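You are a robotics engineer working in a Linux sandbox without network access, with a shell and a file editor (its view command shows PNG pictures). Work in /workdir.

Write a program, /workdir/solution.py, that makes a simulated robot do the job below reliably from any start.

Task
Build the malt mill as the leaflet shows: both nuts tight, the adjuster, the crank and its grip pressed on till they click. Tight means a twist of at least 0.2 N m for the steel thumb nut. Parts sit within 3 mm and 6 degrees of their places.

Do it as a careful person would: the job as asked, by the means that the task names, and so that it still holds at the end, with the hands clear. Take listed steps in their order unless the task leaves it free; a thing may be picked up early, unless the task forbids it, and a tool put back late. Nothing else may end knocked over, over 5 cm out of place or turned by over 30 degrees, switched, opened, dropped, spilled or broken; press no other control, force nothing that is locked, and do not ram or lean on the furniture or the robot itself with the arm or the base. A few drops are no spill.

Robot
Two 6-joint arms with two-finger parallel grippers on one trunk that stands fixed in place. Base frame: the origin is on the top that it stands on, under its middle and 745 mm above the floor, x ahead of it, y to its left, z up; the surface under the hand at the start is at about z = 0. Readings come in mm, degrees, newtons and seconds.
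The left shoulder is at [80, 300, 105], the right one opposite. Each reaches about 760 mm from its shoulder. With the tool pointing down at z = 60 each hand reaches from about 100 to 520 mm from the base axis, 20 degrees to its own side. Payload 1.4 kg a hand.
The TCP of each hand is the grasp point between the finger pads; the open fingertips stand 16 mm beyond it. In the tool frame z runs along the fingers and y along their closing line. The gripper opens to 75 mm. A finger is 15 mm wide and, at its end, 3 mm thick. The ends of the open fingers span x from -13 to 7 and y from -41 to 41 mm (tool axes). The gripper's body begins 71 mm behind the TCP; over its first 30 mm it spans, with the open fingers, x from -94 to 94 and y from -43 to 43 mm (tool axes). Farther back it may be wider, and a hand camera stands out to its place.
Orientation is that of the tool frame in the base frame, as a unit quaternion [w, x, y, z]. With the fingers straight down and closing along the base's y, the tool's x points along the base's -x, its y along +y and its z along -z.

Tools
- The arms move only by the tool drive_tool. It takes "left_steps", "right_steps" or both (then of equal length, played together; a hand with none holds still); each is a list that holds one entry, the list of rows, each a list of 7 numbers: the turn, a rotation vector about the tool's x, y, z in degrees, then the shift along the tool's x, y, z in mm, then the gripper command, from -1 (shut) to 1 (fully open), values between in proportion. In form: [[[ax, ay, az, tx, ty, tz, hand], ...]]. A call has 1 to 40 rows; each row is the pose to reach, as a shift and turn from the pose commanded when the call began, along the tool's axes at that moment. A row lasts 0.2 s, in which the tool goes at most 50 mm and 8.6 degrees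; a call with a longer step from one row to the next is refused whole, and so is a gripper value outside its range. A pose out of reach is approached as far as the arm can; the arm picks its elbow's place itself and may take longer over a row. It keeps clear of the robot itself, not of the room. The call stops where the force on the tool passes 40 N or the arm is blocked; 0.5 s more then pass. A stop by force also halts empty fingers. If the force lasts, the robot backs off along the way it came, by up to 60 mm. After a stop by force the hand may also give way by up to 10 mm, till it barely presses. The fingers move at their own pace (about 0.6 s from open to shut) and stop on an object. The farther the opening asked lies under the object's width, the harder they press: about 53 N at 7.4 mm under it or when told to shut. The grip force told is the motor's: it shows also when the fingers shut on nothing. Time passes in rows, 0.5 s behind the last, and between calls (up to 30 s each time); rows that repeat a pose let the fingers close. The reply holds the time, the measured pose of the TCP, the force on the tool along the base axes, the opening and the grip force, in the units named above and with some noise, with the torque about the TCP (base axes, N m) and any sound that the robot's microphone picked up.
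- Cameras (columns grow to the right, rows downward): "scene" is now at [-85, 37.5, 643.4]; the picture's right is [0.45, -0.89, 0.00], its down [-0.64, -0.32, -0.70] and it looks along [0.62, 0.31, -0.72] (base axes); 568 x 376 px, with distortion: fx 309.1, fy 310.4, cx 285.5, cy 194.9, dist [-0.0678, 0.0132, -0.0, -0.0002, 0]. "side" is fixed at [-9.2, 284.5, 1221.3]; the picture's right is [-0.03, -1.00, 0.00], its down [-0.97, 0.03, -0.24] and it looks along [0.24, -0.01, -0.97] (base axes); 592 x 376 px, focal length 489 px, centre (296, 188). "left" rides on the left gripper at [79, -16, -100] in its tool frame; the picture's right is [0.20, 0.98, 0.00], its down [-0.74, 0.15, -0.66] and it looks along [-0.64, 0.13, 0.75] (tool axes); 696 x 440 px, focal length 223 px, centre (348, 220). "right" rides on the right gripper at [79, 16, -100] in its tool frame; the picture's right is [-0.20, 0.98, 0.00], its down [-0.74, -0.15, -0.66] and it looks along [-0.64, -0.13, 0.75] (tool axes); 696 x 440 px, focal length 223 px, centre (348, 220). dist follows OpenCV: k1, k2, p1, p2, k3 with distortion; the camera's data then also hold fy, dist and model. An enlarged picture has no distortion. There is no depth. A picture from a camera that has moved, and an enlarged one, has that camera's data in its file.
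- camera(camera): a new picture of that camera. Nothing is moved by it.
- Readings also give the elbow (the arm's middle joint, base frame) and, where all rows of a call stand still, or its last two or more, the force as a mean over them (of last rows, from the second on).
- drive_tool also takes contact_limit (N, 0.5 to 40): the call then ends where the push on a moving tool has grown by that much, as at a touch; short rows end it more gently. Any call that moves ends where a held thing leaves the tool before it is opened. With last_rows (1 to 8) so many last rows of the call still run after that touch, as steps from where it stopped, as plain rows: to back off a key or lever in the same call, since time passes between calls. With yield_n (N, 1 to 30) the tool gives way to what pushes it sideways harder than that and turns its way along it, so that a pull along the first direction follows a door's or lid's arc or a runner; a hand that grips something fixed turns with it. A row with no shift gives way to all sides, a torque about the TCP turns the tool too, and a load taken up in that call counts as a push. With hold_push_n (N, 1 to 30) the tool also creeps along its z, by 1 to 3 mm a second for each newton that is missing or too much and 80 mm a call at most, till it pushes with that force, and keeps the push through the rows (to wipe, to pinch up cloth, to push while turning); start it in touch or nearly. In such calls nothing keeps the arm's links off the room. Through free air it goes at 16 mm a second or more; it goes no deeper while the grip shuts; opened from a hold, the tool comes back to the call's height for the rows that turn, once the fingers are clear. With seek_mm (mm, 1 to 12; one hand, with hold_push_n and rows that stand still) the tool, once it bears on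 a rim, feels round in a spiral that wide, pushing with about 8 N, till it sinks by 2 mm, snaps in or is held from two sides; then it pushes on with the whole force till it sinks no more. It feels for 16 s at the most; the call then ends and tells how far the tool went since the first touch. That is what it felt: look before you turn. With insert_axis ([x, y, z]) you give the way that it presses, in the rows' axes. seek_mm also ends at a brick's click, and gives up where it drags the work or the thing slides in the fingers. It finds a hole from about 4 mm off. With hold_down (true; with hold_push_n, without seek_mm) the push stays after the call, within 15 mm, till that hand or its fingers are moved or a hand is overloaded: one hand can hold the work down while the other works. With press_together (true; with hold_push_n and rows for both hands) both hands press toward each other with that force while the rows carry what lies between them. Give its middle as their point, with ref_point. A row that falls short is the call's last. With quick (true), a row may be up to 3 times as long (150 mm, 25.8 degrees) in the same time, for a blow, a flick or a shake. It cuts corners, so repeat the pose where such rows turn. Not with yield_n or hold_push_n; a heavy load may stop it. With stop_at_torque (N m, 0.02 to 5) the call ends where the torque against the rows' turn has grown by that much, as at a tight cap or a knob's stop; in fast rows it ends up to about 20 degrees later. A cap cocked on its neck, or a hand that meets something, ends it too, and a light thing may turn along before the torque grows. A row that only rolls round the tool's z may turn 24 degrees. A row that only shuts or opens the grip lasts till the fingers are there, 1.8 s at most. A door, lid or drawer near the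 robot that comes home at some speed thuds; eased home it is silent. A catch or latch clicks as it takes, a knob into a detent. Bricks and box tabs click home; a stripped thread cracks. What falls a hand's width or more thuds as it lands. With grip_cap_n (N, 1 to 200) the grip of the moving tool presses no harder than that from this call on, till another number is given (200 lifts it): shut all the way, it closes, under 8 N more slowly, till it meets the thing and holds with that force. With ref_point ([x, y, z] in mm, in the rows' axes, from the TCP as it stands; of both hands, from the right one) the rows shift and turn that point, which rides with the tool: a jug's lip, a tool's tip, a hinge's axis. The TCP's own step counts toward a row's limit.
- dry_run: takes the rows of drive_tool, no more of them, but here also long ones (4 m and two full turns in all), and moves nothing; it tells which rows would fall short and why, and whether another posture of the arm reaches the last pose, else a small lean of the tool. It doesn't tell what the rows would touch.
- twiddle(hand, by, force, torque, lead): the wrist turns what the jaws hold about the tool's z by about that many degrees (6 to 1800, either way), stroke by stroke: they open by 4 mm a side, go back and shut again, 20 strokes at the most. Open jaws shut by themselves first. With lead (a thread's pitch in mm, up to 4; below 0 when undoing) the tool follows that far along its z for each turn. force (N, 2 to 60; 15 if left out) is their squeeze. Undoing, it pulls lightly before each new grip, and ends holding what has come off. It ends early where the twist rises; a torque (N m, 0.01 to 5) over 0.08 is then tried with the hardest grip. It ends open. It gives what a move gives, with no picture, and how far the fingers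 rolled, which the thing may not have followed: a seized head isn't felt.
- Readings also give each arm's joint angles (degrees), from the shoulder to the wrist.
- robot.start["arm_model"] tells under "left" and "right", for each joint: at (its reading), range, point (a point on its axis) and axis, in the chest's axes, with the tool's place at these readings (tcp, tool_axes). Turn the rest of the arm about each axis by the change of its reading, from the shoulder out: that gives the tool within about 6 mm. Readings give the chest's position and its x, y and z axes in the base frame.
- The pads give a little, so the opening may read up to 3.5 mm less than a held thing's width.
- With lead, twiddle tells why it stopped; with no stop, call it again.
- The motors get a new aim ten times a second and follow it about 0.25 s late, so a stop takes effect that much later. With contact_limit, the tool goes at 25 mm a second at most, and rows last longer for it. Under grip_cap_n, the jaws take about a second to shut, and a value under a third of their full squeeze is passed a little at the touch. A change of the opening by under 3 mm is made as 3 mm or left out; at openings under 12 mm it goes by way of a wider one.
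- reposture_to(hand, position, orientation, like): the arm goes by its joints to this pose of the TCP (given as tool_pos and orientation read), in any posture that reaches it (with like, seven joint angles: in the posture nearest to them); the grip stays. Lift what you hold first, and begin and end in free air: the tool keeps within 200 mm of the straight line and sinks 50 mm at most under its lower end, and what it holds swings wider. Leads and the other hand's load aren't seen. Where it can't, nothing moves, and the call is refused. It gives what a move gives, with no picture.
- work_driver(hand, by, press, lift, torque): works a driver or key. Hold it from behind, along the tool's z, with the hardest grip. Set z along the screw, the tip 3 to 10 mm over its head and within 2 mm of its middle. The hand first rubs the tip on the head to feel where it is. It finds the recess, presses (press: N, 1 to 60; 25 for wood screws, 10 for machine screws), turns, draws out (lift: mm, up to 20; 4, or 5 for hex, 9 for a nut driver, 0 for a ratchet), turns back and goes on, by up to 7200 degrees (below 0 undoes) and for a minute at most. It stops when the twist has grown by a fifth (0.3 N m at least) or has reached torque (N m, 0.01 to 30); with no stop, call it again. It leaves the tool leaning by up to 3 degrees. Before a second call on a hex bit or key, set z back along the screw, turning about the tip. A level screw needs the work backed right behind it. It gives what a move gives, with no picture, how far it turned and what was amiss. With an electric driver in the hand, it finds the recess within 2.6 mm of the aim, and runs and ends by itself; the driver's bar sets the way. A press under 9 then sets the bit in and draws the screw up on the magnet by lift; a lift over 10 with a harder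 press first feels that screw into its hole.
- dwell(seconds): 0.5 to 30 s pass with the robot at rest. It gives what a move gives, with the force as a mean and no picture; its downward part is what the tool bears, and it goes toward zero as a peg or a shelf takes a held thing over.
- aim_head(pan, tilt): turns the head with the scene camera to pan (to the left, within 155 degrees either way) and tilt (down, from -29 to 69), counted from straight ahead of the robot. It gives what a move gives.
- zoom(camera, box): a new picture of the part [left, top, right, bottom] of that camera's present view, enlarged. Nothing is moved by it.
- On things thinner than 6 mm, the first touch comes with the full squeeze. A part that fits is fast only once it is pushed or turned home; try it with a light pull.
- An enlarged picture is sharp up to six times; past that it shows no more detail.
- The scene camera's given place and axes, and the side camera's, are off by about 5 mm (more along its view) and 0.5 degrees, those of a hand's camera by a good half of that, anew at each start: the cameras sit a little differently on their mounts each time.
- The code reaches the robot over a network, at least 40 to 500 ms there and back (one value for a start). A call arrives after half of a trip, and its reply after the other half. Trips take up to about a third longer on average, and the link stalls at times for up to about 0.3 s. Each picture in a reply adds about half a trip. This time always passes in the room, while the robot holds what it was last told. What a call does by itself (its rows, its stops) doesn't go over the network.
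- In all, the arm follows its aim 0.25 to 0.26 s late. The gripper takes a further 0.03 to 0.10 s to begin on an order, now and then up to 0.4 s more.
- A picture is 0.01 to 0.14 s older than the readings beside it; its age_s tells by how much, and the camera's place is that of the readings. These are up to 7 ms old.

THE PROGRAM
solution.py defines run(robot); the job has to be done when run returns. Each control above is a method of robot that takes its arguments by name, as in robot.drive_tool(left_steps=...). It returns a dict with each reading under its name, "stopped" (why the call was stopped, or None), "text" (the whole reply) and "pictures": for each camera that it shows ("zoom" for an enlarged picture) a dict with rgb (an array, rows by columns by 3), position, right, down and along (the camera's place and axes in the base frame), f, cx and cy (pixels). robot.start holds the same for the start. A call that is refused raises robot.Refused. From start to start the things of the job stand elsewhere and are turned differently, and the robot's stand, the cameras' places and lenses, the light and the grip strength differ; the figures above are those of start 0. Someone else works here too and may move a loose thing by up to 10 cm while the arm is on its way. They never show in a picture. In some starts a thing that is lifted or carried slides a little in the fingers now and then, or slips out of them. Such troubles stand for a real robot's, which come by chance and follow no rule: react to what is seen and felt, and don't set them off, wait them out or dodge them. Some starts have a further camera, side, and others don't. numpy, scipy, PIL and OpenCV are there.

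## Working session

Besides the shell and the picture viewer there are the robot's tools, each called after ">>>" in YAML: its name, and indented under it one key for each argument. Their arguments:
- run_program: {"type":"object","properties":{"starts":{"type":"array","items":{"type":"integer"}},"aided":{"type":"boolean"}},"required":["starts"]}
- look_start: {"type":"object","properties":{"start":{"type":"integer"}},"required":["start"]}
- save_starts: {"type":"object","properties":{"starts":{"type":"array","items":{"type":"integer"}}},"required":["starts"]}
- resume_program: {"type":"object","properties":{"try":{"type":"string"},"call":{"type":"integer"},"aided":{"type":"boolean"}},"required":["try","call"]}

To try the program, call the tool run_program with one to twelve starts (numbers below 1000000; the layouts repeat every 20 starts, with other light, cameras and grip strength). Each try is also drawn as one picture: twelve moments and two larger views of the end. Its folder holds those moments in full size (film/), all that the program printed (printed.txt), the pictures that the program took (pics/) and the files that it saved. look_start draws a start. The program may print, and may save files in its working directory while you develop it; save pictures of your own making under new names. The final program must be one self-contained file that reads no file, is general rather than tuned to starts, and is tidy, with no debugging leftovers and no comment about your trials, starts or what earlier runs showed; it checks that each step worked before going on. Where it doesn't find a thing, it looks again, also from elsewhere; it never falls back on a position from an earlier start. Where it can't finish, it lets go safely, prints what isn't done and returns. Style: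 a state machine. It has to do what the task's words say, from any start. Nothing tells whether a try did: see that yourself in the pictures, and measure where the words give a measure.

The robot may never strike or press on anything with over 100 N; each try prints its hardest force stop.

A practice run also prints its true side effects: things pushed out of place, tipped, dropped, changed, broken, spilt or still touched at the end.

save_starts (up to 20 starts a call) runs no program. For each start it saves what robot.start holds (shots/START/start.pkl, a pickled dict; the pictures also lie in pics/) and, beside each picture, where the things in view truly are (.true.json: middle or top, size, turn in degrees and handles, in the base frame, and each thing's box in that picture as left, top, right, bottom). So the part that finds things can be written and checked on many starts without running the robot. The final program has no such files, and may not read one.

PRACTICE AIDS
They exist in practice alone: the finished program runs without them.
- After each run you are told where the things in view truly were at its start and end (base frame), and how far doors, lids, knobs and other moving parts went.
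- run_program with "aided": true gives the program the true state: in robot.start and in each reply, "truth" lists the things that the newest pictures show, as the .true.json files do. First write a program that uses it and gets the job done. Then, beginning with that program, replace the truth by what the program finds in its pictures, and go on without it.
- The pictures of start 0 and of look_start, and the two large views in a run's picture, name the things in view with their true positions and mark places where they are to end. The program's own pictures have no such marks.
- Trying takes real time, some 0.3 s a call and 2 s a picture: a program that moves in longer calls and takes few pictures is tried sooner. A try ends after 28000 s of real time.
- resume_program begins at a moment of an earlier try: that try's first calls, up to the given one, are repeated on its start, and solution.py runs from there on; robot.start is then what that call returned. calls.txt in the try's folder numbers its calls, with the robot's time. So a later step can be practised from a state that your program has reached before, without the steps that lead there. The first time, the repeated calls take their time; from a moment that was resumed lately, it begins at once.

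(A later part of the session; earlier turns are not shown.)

```bash
cd /workdir; cat src/l_hand.py
```

```text
# ---------------------------------------------------------------- looking closely

def spread_along(frame, deviations):
    """The covariance of a twist whose standard deviations are given along the axes of a frame."""
    axes = np.kron(np.eye(2), frame[:3, :3])
    return axes @ np.diag(np.square(deviations, dtype=float)) @ axes.T


def refit(thing, views, spread, pivot=None):
    """The thing's pose after it is moved onto its edges in the views, about the pivot, and the support for that."""
    pivot = thing.kind.middle if pivot is None else pivot
    fit = refine(Shape().add(thing.kind.shape, -pivot), thing.frame @ shift(pivot), views, spread,
                 (1.5, 1.0, 0.6, 0.3, 0.2))
    return fit.frame @ shift(-pivot), fit.support


class Mill:
    """The base, the parts that sit on it, and how far the crank is swung off the line of the rollers."""

    def __init__(self, base):
        self.base, self.parts, self.swing = base, [], 0.0

    def seat(self, step):
        return self.swung(self.base.frame @ shift(step.seat), self.swing * (step.kind in (CRANK, GRIP)))

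    def swung(self, frame, angles):
        """A pose turned about the crank's axis."""
        axis = self.base.frame @ shift(CRANK_SEAT)
        return axis @ turn(2, angles) @ inverse(axis) @ frame

    def swing_of(self, pin):
        """How far the crank is swung if its pin stands at a point."""
        return heading(apply(inverse(self.base.frame), pin) - CRANK_SEAT)

    def set_swing(self, swing):
        for part in self.parts:
            if part.kind is CRANK:
                part.frame = self.swung(part.frame, swing - self.swing)
        self.swing = swing

    def bared(self, views):
        """The views without what the crank hides in them."""
        return [view.behind(view.blockers + [part for part in self.parts if part.kind is CRANK]) for view in views]

    def whole(self):
        shape = Shape().add(BASE.shape, np.zeros(3))
        for part in self.parts:
            if part.kind not in (CRANK, GRIP):
                shape.add(part.kind.shape, apply(inverse(self.base.frame), part.frame[:3, 3]))
        return Thing(Kind("mill", shape), self.base.frame)

    def move_to(self, frame):
        move = level([*frame[:2, 3], heading(frame[:3, 0])]) @ inverse(self.base.frame)
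        for thing in (self.base, *self.parts):
            thing.frame = move @ thing.frame

    def search(self, view):
        """Finds the mill in a wide view, where it may have been pushed by a hand's width."""
        shape, frame = self.whole().kind.shape, self.base.frame
        leads = [frame] + leads_among(shape, [displaced(frame, 112, 4, [yaw]) for yaw in range(-36, 37, 4)], [view], 4)[:3]
        fits = [refine(shape, lead, [view], [0.3, 0.3, 3, 5, 5, 1], (4, 2.5, 1.5, 1, 0.6)) for lead in leads]
        log("search", [10 * fit.support for fit in fits], views=[view], things=[Thing(Kind("mill", shape), max(fits, key=lambda fit: fit.support).frame)])
        self.move_to(max(fits, key=lambda fit: fit.support).frame)

    def locate(self, views):
        """Corrects the mill's place by views that show much of it, and returns how it lies off that in them."""
        whole, views = self.whole(), self.bared(views)
        whole.frame = best_of(whole.kind.shape, displaced(whole.frame, 5, 1, (-3, -1.5, 0, 1.5, 3)), views[:1], 1.5)[0]
        frame, support = refit(whole, views, [0.3, 0.3, 1, 2, 2, 1], 40 * UP)
        log("mill", support, offset_from(frame, self.base.frame), views=views, things=[Thing(whole.kind, frame)])
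        if support < 0.2:
            raise Trouble("the mill is not where it was")
        self.move_to(frame)
        return frame @ inverse(self.base.frame)

    def offset(self, views):
        """How the mill lies off its place, by the little that the calibration misses in the posture of the views."""
        whole = self.whole()
        frame, support = refit(whole, self.bared(views), [0.15, 0.15, 0.25, 0.7, 0.7, 0.7], 60 * UP)
        log("offset", support, offset_from(frame, self.base.frame), views=views, things=[Thing(whole.kind, frame)])
        return frame @ inverse(self.base.frame), support

    def find_crank(self, view):
        """Finds in a view from above which way the crank points; says if it is on its shaft at all."""
        def fitted(frame, spread):
            views = [view.behind([Thing(GRIP, frame @ shift(CRANK_PIN))])]
            return refit(Thing(CRANK, frame), views, spread, 28 * UP)

        seat = self.base.frame @ shift(CRANK_SEAT)
        groups = [raised(seat @ turn(2, yaw + np.arange(-7, 8)), (0, 5, 14)) for yaw in range(0, 360, 15)]
        fits = [fitted(lead, [1, 2, 1, 2, 2, 2]) for lead in leads_among(CRANK.shape, groups, [view], 2)[:4]]
        frame, support = max(fits, key=lambda fit: fit[1])
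        log("top", [10 * fit[1] for fit in fits], offset_from(frame, seat), views=[view], things=[Thing(CRANK, frame)])
        if support < 0.45:
            return False
        found = inverse(seat) @ frame
        self.set_swing(heading(found[:3, 0]))
        fix = self.locate([view.behind([Thing(CRANK, frame), Thing(GRIP, frame @ shift(CRANK_PIN))])])
        centred = fix @ self.base.frame @ shift(CRANK_SEAT + found[2, 3] * UP) @ pose(found[:3, :3])
        frame = inverse(fix) @ fitted(centred, [0.5, 0.5, 1, 0.5, 0.5, 1.5])[0]
        self.set_swing(self.swing_of(apply(frame, CRANK_PIN)))
        log("swing", self.swing, offset_from(frame, self.base.frame @ shift(CRANK_SEAT)))
        return True


# ---------------------------------------------------------------- the skills of the hand

# Where a part that catches is tried next: along and across the camera's line of sight.
PECKS = (0, 0), (0, 0), (0, 0), (1.3, 0), (-1.3, 0), (0, 1.3), (0, -1.3), (2.6, 0), (-2.6, 0), (0, 0), (4, 0), (-4, 0)
THREAD_PITCH, MILL_HEIGHT = 1.25, 265.0


class Hand:
    """Takes, carries and fits parts, guided by its camera."""

    def __init__(self, arm):
        self.arm, self.room, self.grasp = arm, arm.room, None
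        self.drift = np.zeros(3)  # how far off its known place the thing at the fingers is seen in this posture

    def carried(self):
        """The held part, where it is in the room."""
        return Thing(self.room.held.kind, self.arm.tool @ self.room.held.frame)

    def look(self, points):
        return take_view(self.arm, points)

    def look_from(self, points, distances, tilts, apart_from=(), above=0.0, along=(0, 0, 0)):
        """Goes to a near viewpoint with a free sight and takes a picture of the points.

        It is best unlike those of some views, and along a direction; the hand stays above a height.
        """
        middle = points.mean(0)
        for leeway in (0, 15, 45):
            postures, ways = viewpoints(self.room, points, (distances[0], distances[1] + 3 * leeway),
                                        (max(tilts[0] - leeway, 0), min(tilts[1] + leeway, 80)), self.arm.width, above)
            if len(postures) > (leeway < 45) * 5:
                break
        else:
            raise Trouble("no place to look from")
        seen = share_in_view(self.room.calibration, self.room.calibration.tool(postures), points, self.arm.width)
        costs = effort(postures, self.arm.target) - 900 * np.abs(ways @ along) - 900 * seen
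        sights = middle + ways[:, None] * np.arange(10, 150, 10)[:, None]
        for view in apart_from:
            costs += 12 * np.maximum(35 - angle_between(ways, view.camera[:3, 3] - middle), 0)
        for thing in self.room.things:
            if not thing.is_block and thing.distance(middle) > 0:
                costs += 80 * np.sum(thing.distance(sights) < 6, 1)
        self.arm.travel(postures[costs.argmin()])
        return self.look(points)

    def follow(self, path, fastest=10.0):
        self.arm.glide(path, np.full(len(path), FAR), fastest)

    def back_off(self):
        self.follow(self.room.way_out(self.room.calibration.tool(self.arm.target), self.arm.width))

    def come_in(self, tool, opening):
        """Goes to a tight pose of the tool by its best straight way in."""
        path = self.room.way_out(tool, opening)
        self.arm.travel(path[-1], opening)
        self.follow(path[::-1], 6)

    def study(self, part, above):
        """Looks at a resting part from two sides; returns what it turns out to be, and a view of its surroundings."""
        distances = np.add((120, 170), 0.9 * above or part.kind.shape.size / 3)
        points, others = part.surround(18), self.room.without(part)
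        views = [self.look_from(points, distances, (0, 25), above=above)]
        wide = self.look(part.surround(60))
        blind_hole = part.frame[:3, 2] * [1, 1, 0] * (part.kind in (GRIP, ADJUSTER))
        views.append(self.look_from(points, distances, (30, 50), views, above, blind_hole))
        views = [view.among(others, part) for view in views]
        leads = ranked(glance(guess.dropped(others), views, 16) for guess in [part] + twins(part))
        find = ranked(identify(lead.thing.dropped(others), views, others) for lead in leads[:2])[0]
        log("study", part.kind.name, find.thing.kind.name, find.score, offset_from(find.thing.frame, part.frame), views=views, things=[find.thing])
        return find, wide

    def sight(self, part, expected):
        """Takes one more picture of a resting part and corrects its pose, which may have changed a little."""
        views = [self.look(part.surround(8)).among(self.room.things, part)]
        if views[0].shows(part.skin()).mean() < 0.35:
            return
        tilt = 2 if abs(expected[2, 2]) < 0.99 else 0.3
        frame, support = refit(Thing(part.kind, expected), views, [tilt / 2, tilt / 2, 1, 0.8, 0.8, 0.6])
        moved = best_of(part.kind.shape, displaced(expected, 7, 1, (-4, 0, 4)), views, 1)[0]
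        other = refit(Thing(part.kind, moved), views, [tilt, tilt, 3, 2, 2, 0.6])
        if other[1] > support + 0.08:
            frame, support = other
        log("sight", part.kind.name, support, other[1], offset_from(frame, expected), views=views, things=[Thing(part.kind, frame)])
        part.frame = frame
        if support < 0.22 or length(offset_from(frame, expected)[3:]) > 4.5:
            raise Trouble(f"the {part.kind.name} is not where it was")

    def close_in(self, part, plan):
        """Puts the open fingers around a part, looking at it on the way."""
        arm, room = self.arm, self.room
        part.frame = plan.source
        path = room.way_out(part.frame @ plan.grasp.frame, plan.opening)
        away = room.calibration.tool(path[-1])[:3, 3] - room.calibration.tool(path[0])[:3, 3]
        arm.travel(path[-1], plan.opening)
        self.sight(part, plan.source)
        for share in (0.55, 0, 0):
            arm.slide(shift(share * away) @ part.frame @ plan.grasp.frame, 6)
            arm.settle()
            self.sight(part, plan.source)
            miss = length(apply(part.frame @ plan.grasp.frame - arm.tool, PAD_POINTS[1]))
            if miss < 2:
                break
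        log("miss", miss, arm.lag(), arm.width)
        self.drift = apply(part.frame - plan.source, part.kind.middle)
        if miss > (3.2 if part.kind.is_small else 5):
            raise Trouble(f"the fingers do not get around the {part.kind.name}")

    def clasp(self, part, plan):
        """Grasps a part as planned."""
        arm, room, self.grasp = self.arm, self.room, plan.grasp
        self.close_in(part, plan)
        held = inverse(arm.tool) @ part.frame
        arm.set_jaws(SHUT)
        log("shut", arm.width, arm.reply["left_finger_force"], arm.lag())
        self.check_hold()
        room.things.remove(part)
        room.held = Thing(part.kind, shift([0, -apply(held @ plan.grasp.frame, PAD_POINTS[1])[1], 0]) @ held)

    def take(self, part, plan):
        """Grasps a part as planned and lifts it."""
        arm = self.arm
        self.clasp(part, plan)
        arm.play([arm.target] * 2, self.weight())
        if plan.rise > LIFT:
            arm.slide(shift(plan.rise * UP) @ arm.tool, 6)
        for _ in range(5):  # a heavy part may turn in the fingers for as long as its far end stays down
            self.back_off()
            log("lifted", arm.lag(), arm.reply["left_wrist_force"])
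            if self.sight_held() < 7:
                break

    def weight(self):
        held = self.room.held
        return Load(-held.kind.weight * UP, apply(held.frame, held.kind.centre)) if held else Load()

    def is_holding(self):
        return self.grasp.width - 4.5 < self.arm.width < self.grasp.width + 2

    def check_hold(self):
        if not self.is_holding():
            raise Trouble("the fingers do not hold the part")

    def sight_held(self, views=()):
        """Corrects the pose of the part between the fingers, and returns how far it has slid or turned there, in mm.

        A picture tells little of a slide along its line of sight, so that takes more evidence.
        """
        self.check_hold()
        views = views or [self.look(self.carried().surround(6))]
        part, tool, held, pad = self.carried(), views[-1].tool, self.room.held.frame, PAD_POINTS[1]
        views, pivot = [view.among(self.room.things, part) for view in views], apply(inverse(held), pad)
        shape = part.kind.shape

        def slipped(angles, depths):
            angle, aside, deep = grid(angles, np.arange(-8, 9), depths)
            return tool @ shift(pad + np.outer(aside, ASIDE) + np.outer(deep, DEEP)) @ turn(1, angle) @ shift(-pad) @ held

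        def merit(fit):
            slide = abs(apply(fit[0] - part.frame, pivot) @ tool[:3, :3] @ DEEP)
            return fit[1] - (fit is not fits[0]) * (0.04 + 0.02 * slide + 0.003 * length(offset_from(fit[0], part.frame)[:3]))

        fits, angles = [refit(part, views, spread_along(tool, [1, 2, 1, 0.7, 0.7, 0.7]), pivot)], np.arange(-8, 8, 90 / shape.size)
        searches = [([0], [-16, 0, 16]), (np.arange(-6, 7, 3), [-16, 0, 16])]
        if fits[0][1] < 0.25:
            searches.append(([0], np.arange(-80, 81, 16)))
        for depths, middles in searches:
            lead = leads_among(shape, [slipped(middle + angles, depths) for middle in middles], views[:1], 1.2)[0]
            fits.append(refit(Thing(part.kind, lead), views, spread_along(tool, [2, 4, 2, 2.5, 0.7, 2.5]), pivot))
        frame, support = max(fits, key=merit)
        log("held", "/".join("%.2f" % fit[1] for fit in fits), offset_from(inverse(tool) @ frame, held), self.arm.width, views=views, things=[Thing(part.kind, frame)])
        if support < 0.15:
            raise Trouble(f"the {part.kind.name} is not to be seen between the fingers")
        self.room.held.frame = inverse(tool) @ frame
        return length(apply(frame - part.frame, shape.corners)).max()

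    def plan_for(self, spots):
        """How the part, as it is held now, is left on the first of the spots that allows it."""
        grasp = replace(self.grasp, frame=inverse(self.room.held.frame))
        for spot, slack in itertools.product(spots, (5, 2)):
            (cost,), (target,) = hardships(self.room, spot, [grasp], self.room.things, slack)
            if np.isfinite(cost):
                return Plan(cost, grasp, grasp.width + 2 * slack, None, target, spot)
        raise Trouble("the part cannot be left there as it is held")

    def bring(self, plan, height):
        """Carries the held part to a height over its spot; returns the plan, made anew if the part has slid."""
        arm, room, path = self.arm, self.room, None
        for _ in range(4):
            slip = to_twist(room.held.frame @ plan.grasp.frame)
            if length(slip[:3]) > 6 or length(slip[3:]) > 3.5:
                plan = self.plan_for([plan.spot])
                log("replanned", slip, plan.cost)
            elif path is not None:
                break
            path = room.way_out(plan.spot.lift(height) @ plan.target @ inverse(room.held.frame), arm.width)
            arm.travel(path[-1])
            self.sight_held()
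        arm.slide(plan.spot.lift(height) @ plan.target @ inverse(room.held.frame), 6)
        return plan

    def line_up(self, mill, step):
        """Looks at the held part and at the mouth of its seat; returns how the mill and that mouth lie off."""
        mouth = apply(mill.seat(step), step.entry * UP)
        views = [self.look(np.concatenate([around(mouth, 50), self.carried().corners()])), self.look(around(mouth, 22))]
        self.sight_held(views)
        views = [view.behind([self.carried()]) for view in views]
        (fix, support), sway = mill.offset(views), np.zeros(3)
        for host in mill.parts:
            if host.kind is step.loose_host:
                views = [view.behind(view.blockers + [part for part in mill.parts if part is not host]) for view in views]
                spread = [0.5] * 6 if host.kind is CRANK else [0.5, 0.5] + [0.05] * 4
                frame, support = refit(Thing(host.kind, fix @ host.frame), views, spread, 8 * UP)
                sway = apply(frame @ inverse(host.frame) - fix, mouth) * [1, 1, 0]
                log("sway", support, sway, views=views[1:], things=[Thing(host.kind, frame)])
        if support < 0.1:
            raise Trouble(f"the seat of the {step.kind.name} is not where it was")
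        self.drift = apply(fix, mouth) - mouth + sway
        return fix, sway

    def insert(self, mill, step, plan):
        """Lines the held part up over its seat by sight and lowers it, trying around where it catches."""
        arm, room = self.arm, self.room
        fix, sway, trim, height = np.eye(4), np.zeros(3), np.zeros(3), step.entry + 4

        def tool_at(height):
            aside = peck - trim + sway * np.clip((height - 9) / 18, 0, 1)
            return shift(aside) @ fix @ plan.spot.lift(height - step.drop) @ plan.target @ inverse(room.held.frame)

        def go(*heights):
            """Goes through the heights and tells how far off the last the part has ended."""
            arm.play(room.calibration.solve(np.array([tool_at(height) for height in heights + heights[-1:]])))
            self.check_hold()
            log("go", heights[-1], peck, trim, arm.lag(room.held.frame[:3, 3]) - trim, arm.push, arm.clicks)
            return arm.lag(room.held.frame[:3, 3]) - trim

        for attempt, (along, across) in enumerate(PECKS):
            if attempt in (0, 2, 9):
                fix, sway = self.line_up(mill, step)
            peck = apply(turn(2, heading(arm.tool[:3, :3] @ DEEP)), [along, across, 0])
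            for _ in range(3):
                off = go(height + 2, height + 2, height + 0.5, height - 1)
                trim[:2] += 0.7 * off[:2]
                if length(off[:2]) < 0.7:
                    break
            aim, idle, behind, floor = height - 1, arm.push, off[2], step.slack - 8
            while aim > floor and length(off[:2]) < 4 and off[2] - behind < (5.5 if arm.push < idle + 3.5 else 2.5):
                below = [mouth for mouth in (step.entry, *step.catches, floor + 5) if mouth < aim + 5]
                last, aim = aim, max(aim - np.clip(aim - max(below, default=0) - 2, 5, 15), floor)
                off = go(*np.linspace(last, aim, 5)[1:])
            engaged = 0.75 * min((step.entry, *step.catches))
            if aim + off[2] < max(step.slack, engaged * (attempt > 1)) and length(off[:2]) < 5:
                return
            height = step.entry + 4
            if length(off[:2]) < 4 and attempt + 1 < len(PECKS):
                height = min(aim + off[2] + 4, height)
            go(*np.linspace(aim, height, int((height - aim) / 4) + 3)[1:])
        raise Trouble(f"the {step.kind.name} does not go in")

    def press(self, force, point, depth):
        """Presses down at a point of the tool, harder and harder till it clicks or slips, and lets up again."""
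        arm, clicks = self.arm, self.arm.clicks
        arm.target = arm.joints
        for push in np.linspace(0, force, int(force / 5) + 2)[1:]:
            arm.play([arm.target] * 3, Load(push * UP, point))
            log("press", push, arm.lag(point), arm.reply["left_wrist_force"], arm.clicks)
            if arm.clicks > clicks or max(-arm.lag(point)[2] - depth + 3, length(arm.lag(point)[:2])) > 7 + 0.2 * push:
                break
        arm.target = arm.joints
        arm.play([arm.target] * 4, self.weight())

    def straighten(self, mill):
        """Swings the crank by its held grip onto the line of the rollers, or as far as the arm can follow."""
        arm, room = self.arm, self.room
        others = [thing for thing in room.things if thing.kind is not CRANK]
        self.sight_held()
        for _ in range(7):
            mill.set_swing(mill.swing_of(self.carried().middle() - self.drift))
            angles = np.linspace(0, -0.8 * mill.swing, 20)
            joints, costs = strain(room.calibration, mill.swung(room.calibration.tool(arm.target), angles))
            free = np.argmin(np.r_[np.isfinite(costs) & (room.gaps(joints, arm.width + 10, things=others).min(1) > 2), False])
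            log("straighten", mill.swing, free, self.drift, arm.lag(), arm.reply["left_wrist_force"])
            if abs(mill.swing) < 0.3 or free < 2:
                break
            self.follow(joints[:free], 4)

    def sight_crank(self, mill):
        """Looks from above which way the crank points; says if it is on its shaft at all."""
        seat, views = mill.swung(mill.base.frame @ shift(CRANK_SEAT), mill.swing), []
        plate = Thing(PLATE, mill.base.frame @ shift(PLATE_SEAT))
        for points, distances in ((np.r_[Thing(CRANK, seat).surround(25), plate.corners()], (230, 290)),
                                  (patch(seat[:3, 3], 125), (290, 340))):
            views.append(self.look_from(points, distances, (0, 15), views, MILL_HEIGHT))
            if mill.find_crank(views[-1]):
                return True
        return False

    def poke(self, part, force, depth):
        """Presses on top of a part with the shut fingertips."""
        tool = plan_poke(self.room, apply(part.frame @ spins(60 if part.kind.is_round else 180), part.kind.crown))
        self.come_in(shift(6 * UP) @ tool, SHUT)
        self.arm.settle(FINGERTIP)
        self.arm.slide(shift(-2 * UP) @ tool, 3)
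        self.press(force, FINGERTIP, depth)
        self.back_off()

    def release(self, opening):
        """Lets go of the held part, first only just, so that it comes to rest; returns the part."""
        arm, part = self.arm, self.carried()
        arm.target, arm.bias = arm.joints, np.zeros(6)
        self.room.held = None
        self.room.things.append(part)
        arm.play([arm.target] * 8, Load(), min(self.grasp.width + 2.5, opening))
        arm.set_jaws(opening)
        return part

    def put_down(self, plan):
        """Sets the held part on the mat and returns it."""
        plan = self.bring(plan, 3)
        self.arm.slide(shift(-2 * UP) @ plan.target @ inverse(self.room.held.frame), 2)
        log("down", self.arm.lag(), self.arm.push)
        return self.release(plan.opening)

    def gauge(self, mill, step, least_support):
        """Looks at a seat from the side, and from further sides if in doubt; returns the part as it is there, or None."""
        part, views, swings = Thing(step.kind, mill.seat(step)), [], step.kind in (CRANK, GRIP)
        found = None
        for _ in range(3):
            pair = [self.look_from(np.r_[around(part.middle(), 55), part.corners()], (150, 220), (45, 70), views),
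                    self.look(np.r_[part.surround(8), part.surround(8) + 12 * UP])]
            bare = [view.behind([part]) for view in pair]
            fix = mill.offset(bare)[0] if views or swings else mill.locate(bare)
            part.frame = seat = mill.seat(step)
            views += [view.moved(inverse(fix)).behind([mill.base] + mill.parts) for view in pair]
            guesses = seat @ turn(1, np.arange(-1, 7.0)) if step.kind is CRANK else displaced(seat, 1.5, 1.5)
            groups = np.array_split(raised(guesses, np.arange(-2, min(step.entry, 44), 0.5)), 5)
            lead = Thing(step.kind, leads_among(step.kind.shape, groups, views[1::2], 0.8)[0])
            frame, support = refit(lead, views[1::2], [1, 1, 1, 0.7, 0.7, 1.5])
            log("gauge", step.kind.name, support, offset_from(frame, seat), views=views[-1:], things=[Thing(step.kind, frame)])
            if support > least_support:
                found = Thing(step.kind, frame)
                if len(views) > 2 or (frame - seat)[2, 3] < SEATED:
                    break
        return found

    def screw(self, mill, step, nut):
        """Turns a nut down its thread, stroke by stroke and looking how far it has got, till it is tight."""
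        arm, room, seat, fix = self.arm, self.room, mill.seat(step), np.eye(4)
        grasp, first, last = plan_strokes(room, nut, seat)
        height, axis = max((nut.frame - seat)[2, 3], 0), apply(inverse(grasp.frame), NUT.centre)
        log("strokes", first, last, describe(seat @ turn(2, first) @ grasp.frame), height)

        def tools(angles):
            """The poses of the tool at some angles of the stroke, following the thread."""
            heights = np.maximum(height + THREAD_PITCH * (np.asarray(angles) - first) / 360, 0)
            return fix @ seat @ shift(np.outer(heights, UP)) @ turn(2, angles) @ grasp.frame

        def swing_to(start, end, pace, **changes):
            angles = np.r_[np.linspace(start, end, int(abs(end - start) / pace) + 2)[1:], end]
            arm.play(room.calibration.solve(tools(angles)), **changes)

        def tighten():
            """Makes a slow stroke, and returns the highest twist that has lasted."""
            angle, twists, peak = first, [0.0, 0.0], 0.0
            while angle > last and peak < AMPLY_TIGHT:
                start, angle = angle, max(angle - (3.5 if twists[-1] > 0.08 else 7), last)
                swing_to(start, angle, 2)
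                twists.append(arm.twist)
                peak = max(peak, np.mean(twists[-3:]))
            log("tight", peak, " ".join("%.2f" % twist for twist in twists[2:]))
            swing_to(angle, max(angle - 35, last), 3)
            return peak

        self.come_in(tools([first])[0], STROKE_OPENING)
        resists, peaks = False, [0.0, 0.0]
        for stroke in range(int(4000 / (first - last))):
            if stroke % 3 == 0:
                views = [self.look(around(nut.middle(), 45)), self.look(nut.surround(12))]
                fix = mill.offset([view.behind([nut]) for view in views])[0]
                views, heights = [views[1].behind([mill.base] + mill.parts)], np.arange(-1, height + 3, 0.25)
                frame, agreement = best_of(NUT.shape, fix @ seat @ shift(np.outer(heights, UP)), views, 0.7)
                log("nut", agreement, height, (frame - fix @ seat)[2, 3], views=views, things=[Thing(NUT, frame)])
                height = (frame - fix @ seat)[2, 3] if agreement > 0.2 else height
                swing_to(first, first, 1)
            arm.settle(axis)
            arm.set_jaws(SHUT)
            if abs(arm.width - grasp.width + 1) > 4:
                raise Trouble("the fingers do not hold the nut")
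            arm.play([arm.target] * 2, Load(step.push * UP, axis))
            if resists:
                peaks.append(tighten())
            else:
                swing_to(first, last, 7)
            log("stroke", stroke, height, arm.twist, arm.reply["left_wrist_force"], arm.lag(axis), arm.width, arm.reply["left_finger_force"])
            height = max(height + THREAD_PITCH * (last - first) / 360, 0)
            resists, nut.frame = arm.twist > 0.15 or height < 0.2, seat @ shift(height * UP)
            arm.target, arm.bias = arm.joints, np.zeros(6)
            arm.set_jaws(STROKE_OPENING, Load())
            if peaks[-1] >= AMPLY_TIGHT or min(peaks[-2:]) >= TIGHT:
                return
            swing_to(last, first, 14, quick=True)
        raise Trouble("the nut does not get tight")
```

```bash
cd /workdir; cat src/m_builder.py
```

```text
# ---------------------------------------------------------------- the job

WORKPLACES = (340, 310, 30), (340, 160, 30), (340, 460, 30), (220, 310, 30)
UNKNOWN_HEIGHT = 170.0  # no loose part stands higher
PATIENCE = 8  # how often one step may go wrong


class State(Enum):
    CALIBRATE = auto()
    SURVEY = auto()
    INSPECT = auto()
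    GRASP = auto()
    PUT_DOWN = auto()
    INSERT = auto()
    SEAT = auto()
    CHECK = auto()
    SCREW = auto()
    PRESS = auto()
    RECOVER = auto()
    REGAIN = auto()
    PARK = auto()
    DONE = auto()


@dataclass
class Progress:
    """How far the present step has got."""
    part: Thing = None
    plan: Plan = None
    placed: bool = False
    fast: bool = False
    efforts: int = 0
    failures: int = 0
    surveys: int = 0
    lost_at: np.ndarray = None


class Builder:
    """The state machine: each state is a method that does its work and returns the next state."""

    def __init__(self, robot):
        self.room = Room()
        self.arm = Arm(robot, self.room)
        self.hand = Hand(self.arm)
        self.state, self.done, self.now = State.CALIBRATE, 0, Progress()
        self.mill = self.bench = None

    @property
    def step(self):
        return LEAFLET[self.done]

    @property
    def loose(self):
        return [thing for thing in self.room.things if thing.kind in PARTS and thing not in self.mill.parts]

    @property
    def missing(self):
        """The kinds of the parts that are still needed and whose places are not known."""
        needed, known = Counter(step.kind for step in LEAFLET[self.done:]), Counter(part.kind for part in self.loose)
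        return list((needed - known).elements())

    def arrange(self, loose):
        """Sets up the room with these loose parts in it."""
        fixed = [self.mill.base, self.bench] + surroundings(self.bench.frame, loose) + TRUNK
        self.room.things = fixed + self.mill.parts + loose

    def advance(self):
        try:
            self.state = getattr(self, self.state.name.lower())()
        except Exception as trouble:
            log("TROUBLE", self.done, self.state.name, repr(trouble), "" if isinstance(trouble, Trouble) else traceback.format_exc())
            self.now.failures += 1
            self.state = State.RECOVER if self.now.failures <= PATIENCE else State.PARK
            print(f"step {self.done + 1}: {trouble}")

    def calibrate(self):
        """Finds the mill's base and learns from pictures of it where the hand truly is."""
        arm, room, hand = self.arm, self.room, self.hand
        room.things = [block((100, -250, 0), (700, 950, UNKNOWN_HEIGHT)), block((580, -450, 0), (780, 1050, 600))] + TRUNK
        arm.reset()
        if not self.now.failures:
            arm.glide(np.linspace(arm.target, arm.target + [0, -13, -7, -2, 0, 0], 10), np.full(10, 20.0), jaws=SHUT)
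        for place in np.array(WORKPLACES, float):
            view = hand.look_from(patch(place, 200), (380, 430), (0, 12))
            base = spot_base(view, place)
            if base is not None:
                break
        else:
            raise Trouble("the base is not to be seen")
        sightings = [(view.stance, inverse(view.camera) @ base)]
        room.calibration, base = calibrate(sightings)
        arm.target = arm.joints
        outline = np.r_[np.stack(grid((-112, 0, 112), (-68, 68), [-20]), 1), np.stack(grid((-75, 75), (-15, 15), [128]), 1)]
        postures, chosen = viewpoints(room, apply(base, outline), (240, 330), (0, 45), SHUT)[0], [arm.target]
        postures = postures[postures[:, 1] > -36]
        for _ in range(11):
            chosen.append(postures[np.min([length((postures - c) * [1, 1, 1, 1, 1, 0.6]) for c in chosen], 0).argmax()])
        del chosen[0]
        while chosen:
            arm.travel(chosen.pop(effort(np.array(chosen), arm.target).argmin()))
            view = hand.look(apply(base, outline))
            fit = sight_base(view, base, 36 if len(sightings) < 5 else 9)
            if fit.support > 0.45:
                sightings.append((view.stance, inverse(view.camera) @ fit.frame))
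                room.calibration, base = calibrate(sightings)
                arm.target = arm.joints
        log("cal", np.array([sighting_miss(s, room.calibration, base) for s in sightings]), room.calibration.errors[0])
        sightings = [sighting for sighting in sightings if sighting_miss(sighting, room.calibration, base) < 5]
        if len(sightings) < 9:
            raise Trouble("the base was not seen well enough")
        room.calibration, base = calibrate(sightings)
        arm.target = arm.joints
        self.mill, self.bench = Mill(Thing(BASE, base)), Thing(BENCH, base @ BENCH_FROM_BASE)
        self.arrange([])
        return State.SURVEY

    def survey(self):
        """Looks for the missing parts, around the place where one was lost or else everywhere."""
        room, bench, now, near, spent = self.room, self.bench, self.now, self.now.lost_at, []
        if near is None:
            places = np.array([apply(bench.frame, (x, y, 20)) for row, y in enumerate(np.linspace(-370, 420, 6))
                               for x in (-195, -35, 120)[::(-1) ** row]])
            places += room.random.normal(0, [20, 20, 0]) * bool(now.surveys)
            area, floors = bench.frame[:3, 3] + [[-330, -490, 0], [250, 530, 0]], (0, MAT_TOP, 26)
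        else:
            places = apply(spins(72), [70, 0, 0]) + [*near[:2], 20]
            area, floors = near + [[-190], [190]], (0, MAT_TOP, 28, 42, 144)
        self.arm.set_jaws(SHUT)
        views = [self.hand.look_from(patch(place, 125), (290, 350), (0, 10), above=UNKNOWN_HEIGHT + 20) for place in places]
        if near is None:
            bench.frame = refine(BENCH.shape, bench.frame, views, [0.01, 0.01, 0.5, 3, 3, 0.01], (4, 2.5, 1.5, 1, 0.6)).frame
            now.surveys += 1
            self.arrange(self.loose if self.missing and now.surveys % 4 else [])
        now.part = now.lost_at = None
        LOG.get("views", lambda *a: 0)(views)
        for patience in (3, 8, 24):
            if self.missing:
                finds = find_parts(self.missing, Sweep(views, *area, room.things, floors), spent, patience)
                self.arrange(self.loose + [find.thing for find in finds])
                log("found", [(find.thing.kind.name, round(find.score, 2), find.thing.middle().round().tolist()) for find in finds].__repr__())
                doubtful = [find.thing for find in finds if find.score < 0.95 or not find.thing.kind.is_small]
                spent += [part for part in doubtful if not self.confirm(part, UNKNOWN_HEIGHT)]
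        log("missing", [kind.name for kind in self.missing].__repr__())
        urgent = self.step.kind in self.missing or self.missing and not self.done
        if urgent and (near is not None or now.surveys % 3):
            return State.SURVEY
        if all(part.kind is not self.step.kind for part in self.loose):
            raise Trouble(f"no {self.step.kind.name} is to be found")
        return State.INSPECT

    def confirm(self, part, above=0.0):
        """Corrects a part and those near it by a close look, or forgets it; says if it is there."""
        find, wide = self.hand.study(part, above)
        kind = find.thing.kind
        there = find.score > (0.6 if kind.is_small else 0.55)
        if there:
            part.frame = find.thing.frame
            rivals = [other for other in self.loose if other.kind is kind and kind is not part.kind]
            for rival in rivals:
                rival.kind = part.kind
            if rivals or kind in self.missing:
                part.kind = kind
        for other in self.loose:
            views = [wide.among(self.room.things, other)]
            if other is not part and other.is_near(part, 45) and views[0].shows(other.skin()).mean() > 0.8:
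                find = home_in(other, views, self.room.without(other))
                log("near", other.kind.name, find.score, offset_from(find.thing.frame, other.frame))
                other.frame = find.thing.frame if find.score > 0.6 else other.frame
        self.arrange([other for other in self.loose if there or other is not part])
        return there

    def inspect(self):
        """Picks a part for the present step and takes a close look at it."""
        now, parts = self.now, [part for part in self.loose if part.kind is self.step.kind]
        if now.part not in self.loose:
            if not parts:
                return State.SURVEY
            now.part = max(parts, key=lambda part: part.frame[2, 2])
        kind = now.part.kind
        if not self.confirm(now.part):
            now.lost_at = now.part.middle()
            raise Trouble(f"the {kind.name} is gone from its place")
        if now.part.kind is not kind:
            now.part = None
            raise Trouble(f"this is not the {kind.name}")
        return State.GRASP

    def grasp(self):
        """Takes the part for the mill, or for the mat if it must be grasped anew or only lies in the way."""
        now, part, room = self.now, self.now.part, self.room
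        rise = self.rise_of(part)
        if self.step.kind is CRANK:
            self.mill.set_swing(0.0)
        goals = goals_of(self.step, self.mill.seat(self.step)) if part.kind is self.step.kind else []
        plans = (plan_move(room, self.bench, part, spot, rise) for spot in goals or [anywhere(room, self.bench, part)])
        now.plan = next(filter(None, plans), None)
        if not now.plan:
            others = [other for other in self.loose if other.is_near(part, 40) or other.kind is part.kind]
            now.part = room.random.choice([other for other in others if other is not part] or [part])
            raise Trouble(f"no way to grasp the {part.kind.name}")
        log("PLAN", self.done, part.kind.name, now.plan.cost, now.plan.grasp.width, now.plan.opening, describe(now.plan.source @ now.plan.grasp.frame), describe(now.plan.target @ now.plan.grasp.frame), now.plan.spot in goals, now.plan.spot.leans)
        self.hand.take(part, now.plan)
        return State.INSERT if now.plan.spot in goals else State.PUT_DOWN

    def height_on_seat(self, part):
        """How far a part lies above the seat of the present step; None if it is not on its way onto that."""
        offset = apply(inverse(self.mill.seat(self.step)), part.middle()) - part.kind.middle
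        engaged = part.kind is self.step.kind and length(offset[:2]) < 6 and -7 < offset[2] < self.step.entry + 1
        return offset[2] if engaged else None

    def rise_of(self, part):
        """How far a part has to be lifted to come free, which is farther where it is caught over its seat."""
        height = self.height_on_seat(part)
        return LIFT if height is None else max(self.step.entry + 5 - height, LIFT)

    def put_down(self):
        part = self.hand.put_down(self.now.plan)
        self.now.part, self.now.efforts = part if part.kind is self.step.kind else None, self.now.efforts + 1
        self.hand.back_off()
        if self.now.efforts > 6:
            raise Trouble(f"the {part.kind.name} does not get into a grasp that fits")
        return State.INSPECT

    def insert(self):
        now, step, clicks = self.now, self.step, self.arm.clicks
        now.plan = self.hand.bring(now.plan, step.entry + 4 - step.drop)
        self.hand.insert(self.mill, step, now.plan)
        now.placed, now.efforts, now.fast = True, 0, step.clicks and self.arm.clicks > clicks
        return State.SEAT

    def seat(self):
        """Presses the held part home and lets go of it."""
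        now, step, hand, clicks = self.now, self.step, self.hand, self.arm.clicks
        if not now.fast:
            hand.press(step.push, self.room.held.frame[:3, 3], step.slack)
            now.fast = step.clicks and self.arm.clicks > clicks
        if not now.fast and (hand.carried().frame - self.mill.seat(step))[2, 3] < -9:
            now.placed = False
            raise Trouble(f"the {step.kind.name} meets no seat")
        if step.kind is GRIP:
            hand.straighten(self.mill)
        now.part = hand.release(now.plan.opening)
        hand.back_off()
        return State.CHECK

    def check(self):
        """Looks whether the part sits in its place, and goes on to the next step only if it does."""
        now, step, mill, found, swing = self.now, self.step, self.mill, None, self.mill.swing
        if step.kind not in (CRANK, GRIP) or self.hand.sight_crank(mill):
            if now.placed:
                now.part.frame = mill.swung(now.part.frame, mill.swing - swing)
            found = self.hand.gauge(mill, step, 0.15 if step.kind is CRANK else 0.22 if now.fast else 0.3)
        seat = mill.seat(step)
        self.arrange([part for part in self.loose if part is not now.part] + [found] * bool(found))
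        now.part, now.placed = found, bool(found)
        if not found:
            now.lost_at = seat[:3, 3]
            return State.SURVEY
        height, askew = (found.frame - seat)[2, 3], abs(mill.swing) * (step.kind is GRIP)
        if step.kind is GRIP and height < step.slack:
            found.frame = seat @ shift(height * UP)
        unfastened = (step.clicks or step.kind is NUT) and not now.fast
        amiss = height > (2 if now.fast else 1) * SEATED
        if unfastened and step.kind is NUT or now.efforts < 2 and (unfastened or amiss) or now.efforts < 4 and askew > STRAIGHT:
            now.efforts += 1
            return State.SCREW if step.kind is NUT else State.PRESS
        if height > (1 if unfastened else 2) * SEATED:
            now.placed, now.efforts = now.fast, 0
            raise Trouble(f"the {step.kind.name} does not go down")
        if askew > 1.5 * STRAIGHT:
            now.efforts = 0
            raise Trouble("the crank does not stay in line")
        found.frame = seat
        mill.parts.append(found)
        log("DONE", self.done, step.kind.name, height, self.arm.reply["time_s"])
        self.done, self.now, self.room.dislike = self.done + 1, Progress(), np.zeros((3, 3))
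        return State.INSPECT if self.done < len(LEAFLET) else State.PARK

    def screw(self):
        self.hand.screw(self.mill, self.step, self.now.part)
        self.now.fast = True
        self.hand.back_off()
        return State.CHECK

    def press(self):
        """Presses once more on a part that is not home: with the fingertips, or, as the grip sways, holding it."""
        now, step, clicks = self.now, self.step, self.arm.clicks
        if step.kind is GRIP:
            now.plan = plan_hold(self.room, now.part, step.push)
            self.hand.clasp(now.part, now.plan)
            return State.SEAT
        self.hand.poke(now.part, CLICK_PUSH if step.clicks else 15, (now.part.frame - self.mill.seat(step))[2, 3])
        now.fast |= step.clicks and self.arm.clicks > clicks
        return State.CHECK

    def recover(self):
        """Frees the hand after something went wrong: a held part is left on its seat or put on the mat."""
        now, arm, room, hand = self.now, self.arm, self.room, self.hand
        if not self.mill:
            return State.CALIBRATE
        arm.load, room.dislike = hand.weight(), room.random.normal(0, 2, (3, 3))
        arm.target, arm.bias = arm.joints, np.zeros(6)
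        if arm.reply["stopped"]:
            with suppress(Trouble):
                arm.reset()
        if room.held:
            part = hand.carried()
            height = self.height_on_seat(part)
            on_seat = now.placed or height is not None and height < self.step.entry
            if not hand.is_holding():
                room.held, now.part, now.placed, now.lost_at = None, part, on_seat, None if on_seat else part.middle()
                room.things += [part] * int(on_seat)
            elif on_seat:
                now.part, now.placed = hand.release(hand.grasp.width + 5), True
            else:
                hand.back_off()
                now.part = hand.put_down(hand.plan_for([anywhere(room, self.bench, part)] + anyhow(room, self.bench, part)))
        elif arm.jaws == SHUT and arm.width > 3:
            arm.set_jaws(min(arm.width + 7, OPEN), Load())
        arm.play([arm.target], Load())
        hand.back_off()
        return State.REGAIN

    def regain(self):
        """Makes sure of the mill's place and takes up the step again."""
        now, mill, hand = self.now, self.mill, self.hand
        mill.search(hand.look_from(patch(mill.base.frame[:3, 3], 200), (360, 420), (10, 35), above=UNKNOWN_HEIGHT))
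        if self.step.kind is GRIP and not now.placed and not hand.sight_crank(mill):
            raise Trouble("the crank is not to be seen on its shaft")
        mill.locate([hand.look_from(mill.whole().surround(10), (230, 300), (25, 50))])
        if now.placed or self.step.kind in self.missing and now.failures % 4 == 0:
            return State.CHECK
        return State.SURVEY if now.lost_at is not None or now.failures % 3 == 0 else State.INSPECT

    def park(self):
        """Lets go of what is still held, takes the hand well clear and says what is not done."""
        arm, room, hand = self.arm, self.room, self.hand
        with suppress(Exception):
            arm.reset()
            if room.held:
                arm.slide(shift(hand.carried().dropped(room.things).middle() - hand.carried().middle()) @ arm.tool, 5)
        with suppress(Exception):
            if room.held or arm.jaws == SHUT and arm.width > 3:
                room.held = None
                arm.set_jaws(min(arm.width + 8, OPEN), Load())
            if self.mill:
                hand.back_off()
                hand.look_from(self.mill.whole().surround(40), (330, 400), (10, 45), above=250)
        undone = [step.kind.name for step in LEAFLET[self.done:]]
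        print("Not done: " + ", ".join(undone) if undone else "The mill is built.")
        return State.DONE


def run(robot):
    builder = Builder(robot)
    while builder.state is not State.DONE:
        builder.advance()
```

```bash
cd /workdir; cat src/b_kin.py; cat go build; cat dev/h.py 2>/dev/null | head -120; ls dev
```

```text
# ---------------------------------------------------------------- poses

def pose(rotation=np.eye(3), position=(0, 0, 0)):
    rotation, position = np.asarray(rotation, float), np.asarray(position, float)
    out = np.zeros(np.broadcast_shapes(rotation.shape[:-2], position.shape[:-1]) + (4, 4))
    out[..., :3, :3], out[..., :3, 3], out[..., 3, 3] = rotation, position, 1
    return out


def shift(position):
    return pose(position=position)


def turn(axis, degrees):
    """A turn about the x, y or z axis (0, 1 or 2)."""
    angle = np.radians(degrees)
    i, j = (axis + 1) % 3, (axis + 2) % 3
    out = np.zeros(np.shape(angle) + (4, 4))
    out[..., axis, axis] = out[..., 3, 3] = 1
    out[..., i, i] = out[..., j, j] = np.cos(angle)
    out[..., j, i] = np.sin(angle)
    out[..., i, j] = -out[..., j, i]
    return out


def inverse(frame):
    back = np.swapaxes(frame[..., :3, :3], -1, -2)
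    return pose(back, -(back @ frame[..., :3, 3:])[..., 0])


def apply(frame, points):
    points = np.asarray(points, float)
    if points.ndim == 1:
        return frame[..., :3, :3] @ points + frame[..., :3, 3]
    return points @ np.swapaxes(frame[..., :3, :3], -1, -2) + frame[..., None, :3, 3]


def from_twist(twist):
    """The pose given by a rotation vector and a shift."""
    return pose(Rotation.from_rotvec(twist[:3], degrees=True).as_matrix(), twist[3:])


def to_twist(frame):
    return np.r_[Rotation.from_matrix(frame[:3, :3]).as_rotvec(degrees=True), frame[:3, 3]]


def length(vectors):
    return np.linalg.norm(vectors, axis=-1)


def unit(vectors):
    return vectors / np.maximum(length(vectors), 1e-9)[..., None]


def angle_between(a, b):
    return np.degrees(np.arccos(np.clip(np.sum(unit(a) * unit(b), -1), -1, 1)))


def heading(vector):
    return np.degrees(np.arctan2(vector[..., 1], vector[..., 0]))


def wrap(degrees):
    return (degrees + 180) % 360 - 180


def swing(frame, axis):
    """The frame turned about its origin by the least angle that lays its z along the axis."""
    normal = np.cross(frame[:3, 2], axis)
    if length(normal) < 1e-9:
        normal = frame[:3, 0]
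    rotation = Rotation.from_rotvec(unit(normal) * angle_between(frame[:3, 2], axis), degrees=True)
    return pose(rotation.as_matrix() @ frame[:3, :3], frame[:3, 3])


def spins(step):
    return turn(2, np.arange(0, 360, step))


def grid(*axes):
    """All combinations of the given values, one array for each axis."""
    return [values.ravel() for values in np.meshgrid(*axes, indexing="ij")]


# ---------------------------------------------------------------- the left arm's kinematics

ARM_FOOT = np.array([60.0, 300.0, 105.0])
SHOULDER_OUT, UPPER_ARM, FOREARM, WRIST_DROP = 20.0, 264.0, (245.0, 60.0), 74.0
WRIST_TO_TCP = np.array([44.0, 0.0, 166.3])
JOINT_MIN = np.array([-148.0, -88.0, 2.0, -88.0, 2.0, -118.0])
JOINT_MAX = np.array([173.0, 118.0, 175.0, 88.0, 178.0, 118.0])
WORK_MIN = np.maximum(JOINT_MIN, [-110, -55, 22, -88, 10, -118])
WORK_MAX = np.minimum(JOINT_MAX, [105, 118, 175, 88, 170, 118])


def link_frames(joints):
    """The frames at the shoulder, elbow, forearm's end, wrist and TCP."""
    q = np.moveaxis(np.asarray(joints, float), -1, 0)
    shoulder = shift(ARM_FOOT) @ turn(2, -q[0]) @ shift([SHOULDER_OUT, 0, 0]) @ turn(1, q[1])
    elbow = shoulder @ shift([0, 0, UPPER_ARM]) @ turn(1, q[2] - 90)
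    knuckle = elbow @ shift([FOREARM[0], 0, FOREARM[1]]) @ turn(1, q[3] - 90)
    wrist = knuckle @ shift([0, 0, -WRIST_DROP]) @ turn(0, q[4] - 90)
    tool = wrist @ turn(2, q[5]) @ turn(1, 180) @ shift(WRIST_TO_TCP)
    return shoulder, elbow, knuckle, wrist, tool


def forward(joints):
    return link_frames(joints)[-1]


def backward(tool):
    """The joint angles of a TCP pose, NaN beyond the arm's length."""
    wrist = apply(tool, -WRIST_TO_TCP) - ARM_FOOT
    yaw = heading(wrist)
    local = turn(2, -yaw) @ tool @ turn(1, 180)
    pitch = np.arctan2(local[..., 0, 2], local[..., 2, 2])
    out = length(wrist[..., :2]) - SHOULDER_OUT + WRIST_DROP * np.sin(pitch)
    high = wrist[..., 2] + WRIST_DROP * np.cos(pitch)
    fore = np.hypot(*FOREARM)
    with np.errstate(invalid="ignore"):
        bend = np.arccos((out ** 2 + high ** 2 - UPPER_ARM ** 2 - fore ** 2) / (2 * UPPER_ARM * fore))
    second = np.arctan2(out, high) - np.arctan2(fore * np.sin(bend), UPPER_ARM + fore * np.cos(bend))
    third = bend + np.arctan2(FOREARM[1], FOREARM[0])
    return np.degrees(np.stack([
        -np.radians(yaw), second, third, pitch + np.pi - second - third,
        np.arccos(np.clip(local[..., 1, 2], -1, 1)), np.arctan2(local[..., 1, 0], local[..., 1, 1])], -1))


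def joint_axes(joints):
    """A point on each joint's axis and its direction, and the frames of the links."""
    frames = shoulder, elbow, knuckle, wrist, tool = link_frames(joints)
    across = shoulder[..., :3, 1]
    points = [np.broadcast_to(ARM_FOOT, across.shape)] + [f[..., :3, 3] for f in (shoulder, elbow, knuckle, wrist, wrist)]
    axes = [np.broadcast_to(-UP, across.shape), across, across, across, wrist[..., :3, 0], wrist[..., :3, 2]]
    return np.stack(points, -2), np.stack(axes, -2), frames


def jacobian(joints):
    """How far the TCP goes for each degree of each joint (3 x 6)."""
    points, axes, frames = joint_axes(joints)
    return np.radians(np.cross(axes, frames[-1][:3, 3] - points)).T


@dataclass
class Load:
    """A force on the tool, along the base axes, and the point of the tool frame where it acts."""
    force: np.ndarray = field(default_factory=lambda: np.zeros(3))
    point: np.ndarray = field(default_factory=lambda: np.zeros(3))


def joint_torques(joints, load):
    """The torques that the arm's own weight and that the load put on the joints, in N m."""
    points, axes, (shoulder, elbow, knuckle, wrist, tool) = joint_axes(joints)

    def torque(force, at):
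        return np.sum(np.cross(at[..., None, :] - points, force[..., None, :]) * axes, -1) / 1000

    links = [(2, 11.8, apply(shoulder, [0, 0, UPPER_ARM / 2])), (3, 9.8, apply(elbow, [122, 0, 30])),
             (4, 4.4, apply(knuckle, [0, 0, -37])), (5, 3.9, wrist[..., :3, 3]), (6, 6.9, apply(tool, [-44, 0, -100]))]
    own = sum(torque(-weight * UP, centre) * (np.arange(6) < carriers) for carriers, weight, centre in links)
    return own, torque(load.force, tool[..., :3, 3] + (tool[..., :3, :3] @ load.point[..., None])[..., 0])


def joint_room(joints):
    """How far the joint nearest to the end of its working range is from it; negative beyond."""
    return np.nan_to_num(np.minimum(joints - WORK_MIN, WORK_MAX - joints).min(-1), nan=-99)


def read_tool(reply):
    w, x, y, z = reply["left_orientation"]
    return pose(Rotation.from_quat([x, y, z, w]).as_matrix(), reply["left_tool_pos"])


def read_joints(reply):
    """The joint readings, sharpened with the finer reading of the TCP's place."""
    joints = np.delete(np.array(reply["left_joint angles"], float), 2)
    slope = jacobian(joints)
    miss = reply["left_tool_pos"] - forward(joints)[:3, 3]
    return joints + slope.T @ np.linalg.solve(slope @ slope.T + 4 * np.eye(3), miss)
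#!/bin/bash
# ./go UNTIL [run:call ...]   env: CLS FIX SUB
u=$1; shift; d=""; for a in "$@"; do s=${a#*start}; d="$d ${s%%:*}:'$a',"; done
[ -n "$d" ] && st="{$d}" || st=None
printf "import sys;sys.path.insert(0,'/workdir/dev')\nimport h\ndef run(robot): h.run(robot,until=$u,state=$st${CLS:+,cls=h.$CLS}${FIX:+,fix=h.$FIX}${SUB:+,subset=$SUB})\n" > /workdir/solution.py
#!/usr/bin/env python
"""./build [out]: src -> one clean file"""
import ast,glob,re,sys
src=''.join(open(f).read() for f in sorted(glob.glob('/workdir/src/*.py')))
tree=ast.parse(src);lines=src.split('\n');drop=set()
for n in ast.walk(tree):
    if isinstance(n,ast.Expr) and isinstance(n.value,ast.Call) and re.match(r'\s*(log\(|LOG\.)',lines[n.lineno-1]):
        drop|=set(range(n.lineno-1,n.end_lineno))
drop|={i for i,l in enumerate(lines) if l.endswith('# dev')}
out='\n'.join(l for i,l in enumerate(lines) if i not in drop)
ast.parse(out)
open(sys.argv[1] if len(sys.argv)>1 else '/workdir/solution.py','w').write(out)
print(len(out.split('\n')),'lines; over 120:',sum(len(l)>120 for l in out.split('\n')),'; leftovers:',re.findall(r'\b(?:log|LOG|describe|traceback|open)\b[(.\[]',re.sub(r'np\.log\(','',out)))
import sys;sys.path.insert(0,'/workdir/dev')
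from lib import *
import lib
class Aided(Builder):
    def survey(self):
        if self.mill.parts or self.loose or self.now.failures: return super().survey()
        T=truth(self.layout);plate=[t for t in T if 'plate' in t['name']][0]['centre']
        self.arrange(truth_things(T,move=self.bench.frame@shift([100-plate[0],-plate[1],0])));return State.INSPECT
def keep_views(V):
    LOG['sv']=LOG.get('sv',0)+1;b=LOG['b']
    pickle.dump(([(pack(v),v.tool,v.camera) for v in V],b.bench.frame,b.mill.base.frame,[(t.kind.name,t.frame) for t in b.mill.parts],[(t.kind.name,t.frame) for t in b.loose]),open('survey%d.pkl'%LOG['sv'],'wb'))
def run(robot,until=16,state=None,cls=Builder,fix=None,subset=None):
    st=int(os.getcwd().split('start')[-1])
    if isinstance(state,dict): state=state[st]
    if state and not state.endswith('pkl'): state='%s/states/%s.pkl'%tuple(state.split(':'))
    if subset and st in subset: lib.LEAFLET=[LEAFLET[i] for i in subset[st]];cls=Aided
    robot=Counted(robot,int(state.split('/')[-1][:-4]) if state else 0)
    b=load_state('/workdir/runs/'+state,robot) if state else cls(robot)
    b.layout=st%20;LOG['views']=keep_views;LOG['b']=b
    if fix: fix(b)
    while b.state is not State.DONE and (b.done<until or until==16):
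        t=time.process_time();b.advance();save_state(b,robot,'%s t=%.0f cpu=%.0f'%(b.state.name,b.arm.reply['time_s'],time.process_time()-t))
class Enough(Exception): pass
class Views(Builder):
    def advance(self):
        def stop(V): keep_views(V);raise Enough
        LOG['views']=stop
        try: super().advance()
        except Enough: self.state=State.DONE
__pycache__
c1.py
cal0.py
d1.py
d2.py
d3.py
d4.py
d5.py
d6.py
dims.py
e1.py
e2.py
e3.py
e4.py
e5.py
e6.py
e7.py
ed.py
errm.py
exp0.py
f1.py
fake.py
g1.py
h.py
h_old.py
kin0.py
lib.py
n1.py
old_sift_calib.py
p1.py
p2.py
p3.py
p4.py
q1.py
q2.py
q3.py
q4.py
q5.py
q6.py
q7.py
q8.py
q9.py
r1.py
r2.py
s1.py
sfm.py
sheet.py
t1.py
t10.py
t11.py
t12.py
t13.py
t14.py
t15.py
t16.py
t17.py
t18.py
t19.py
t2.py
t20.py
t21.py
t22.py
t23.py
t24.py
t25.py
t26.py
t27.py
t28.py
t29.py
t3.py
t30.py
t4.py
t5.py
t6.py
t7.py
t8.py
t9.py
t_cal.py
trk.py
trk2.py
true_fits.pkl
```

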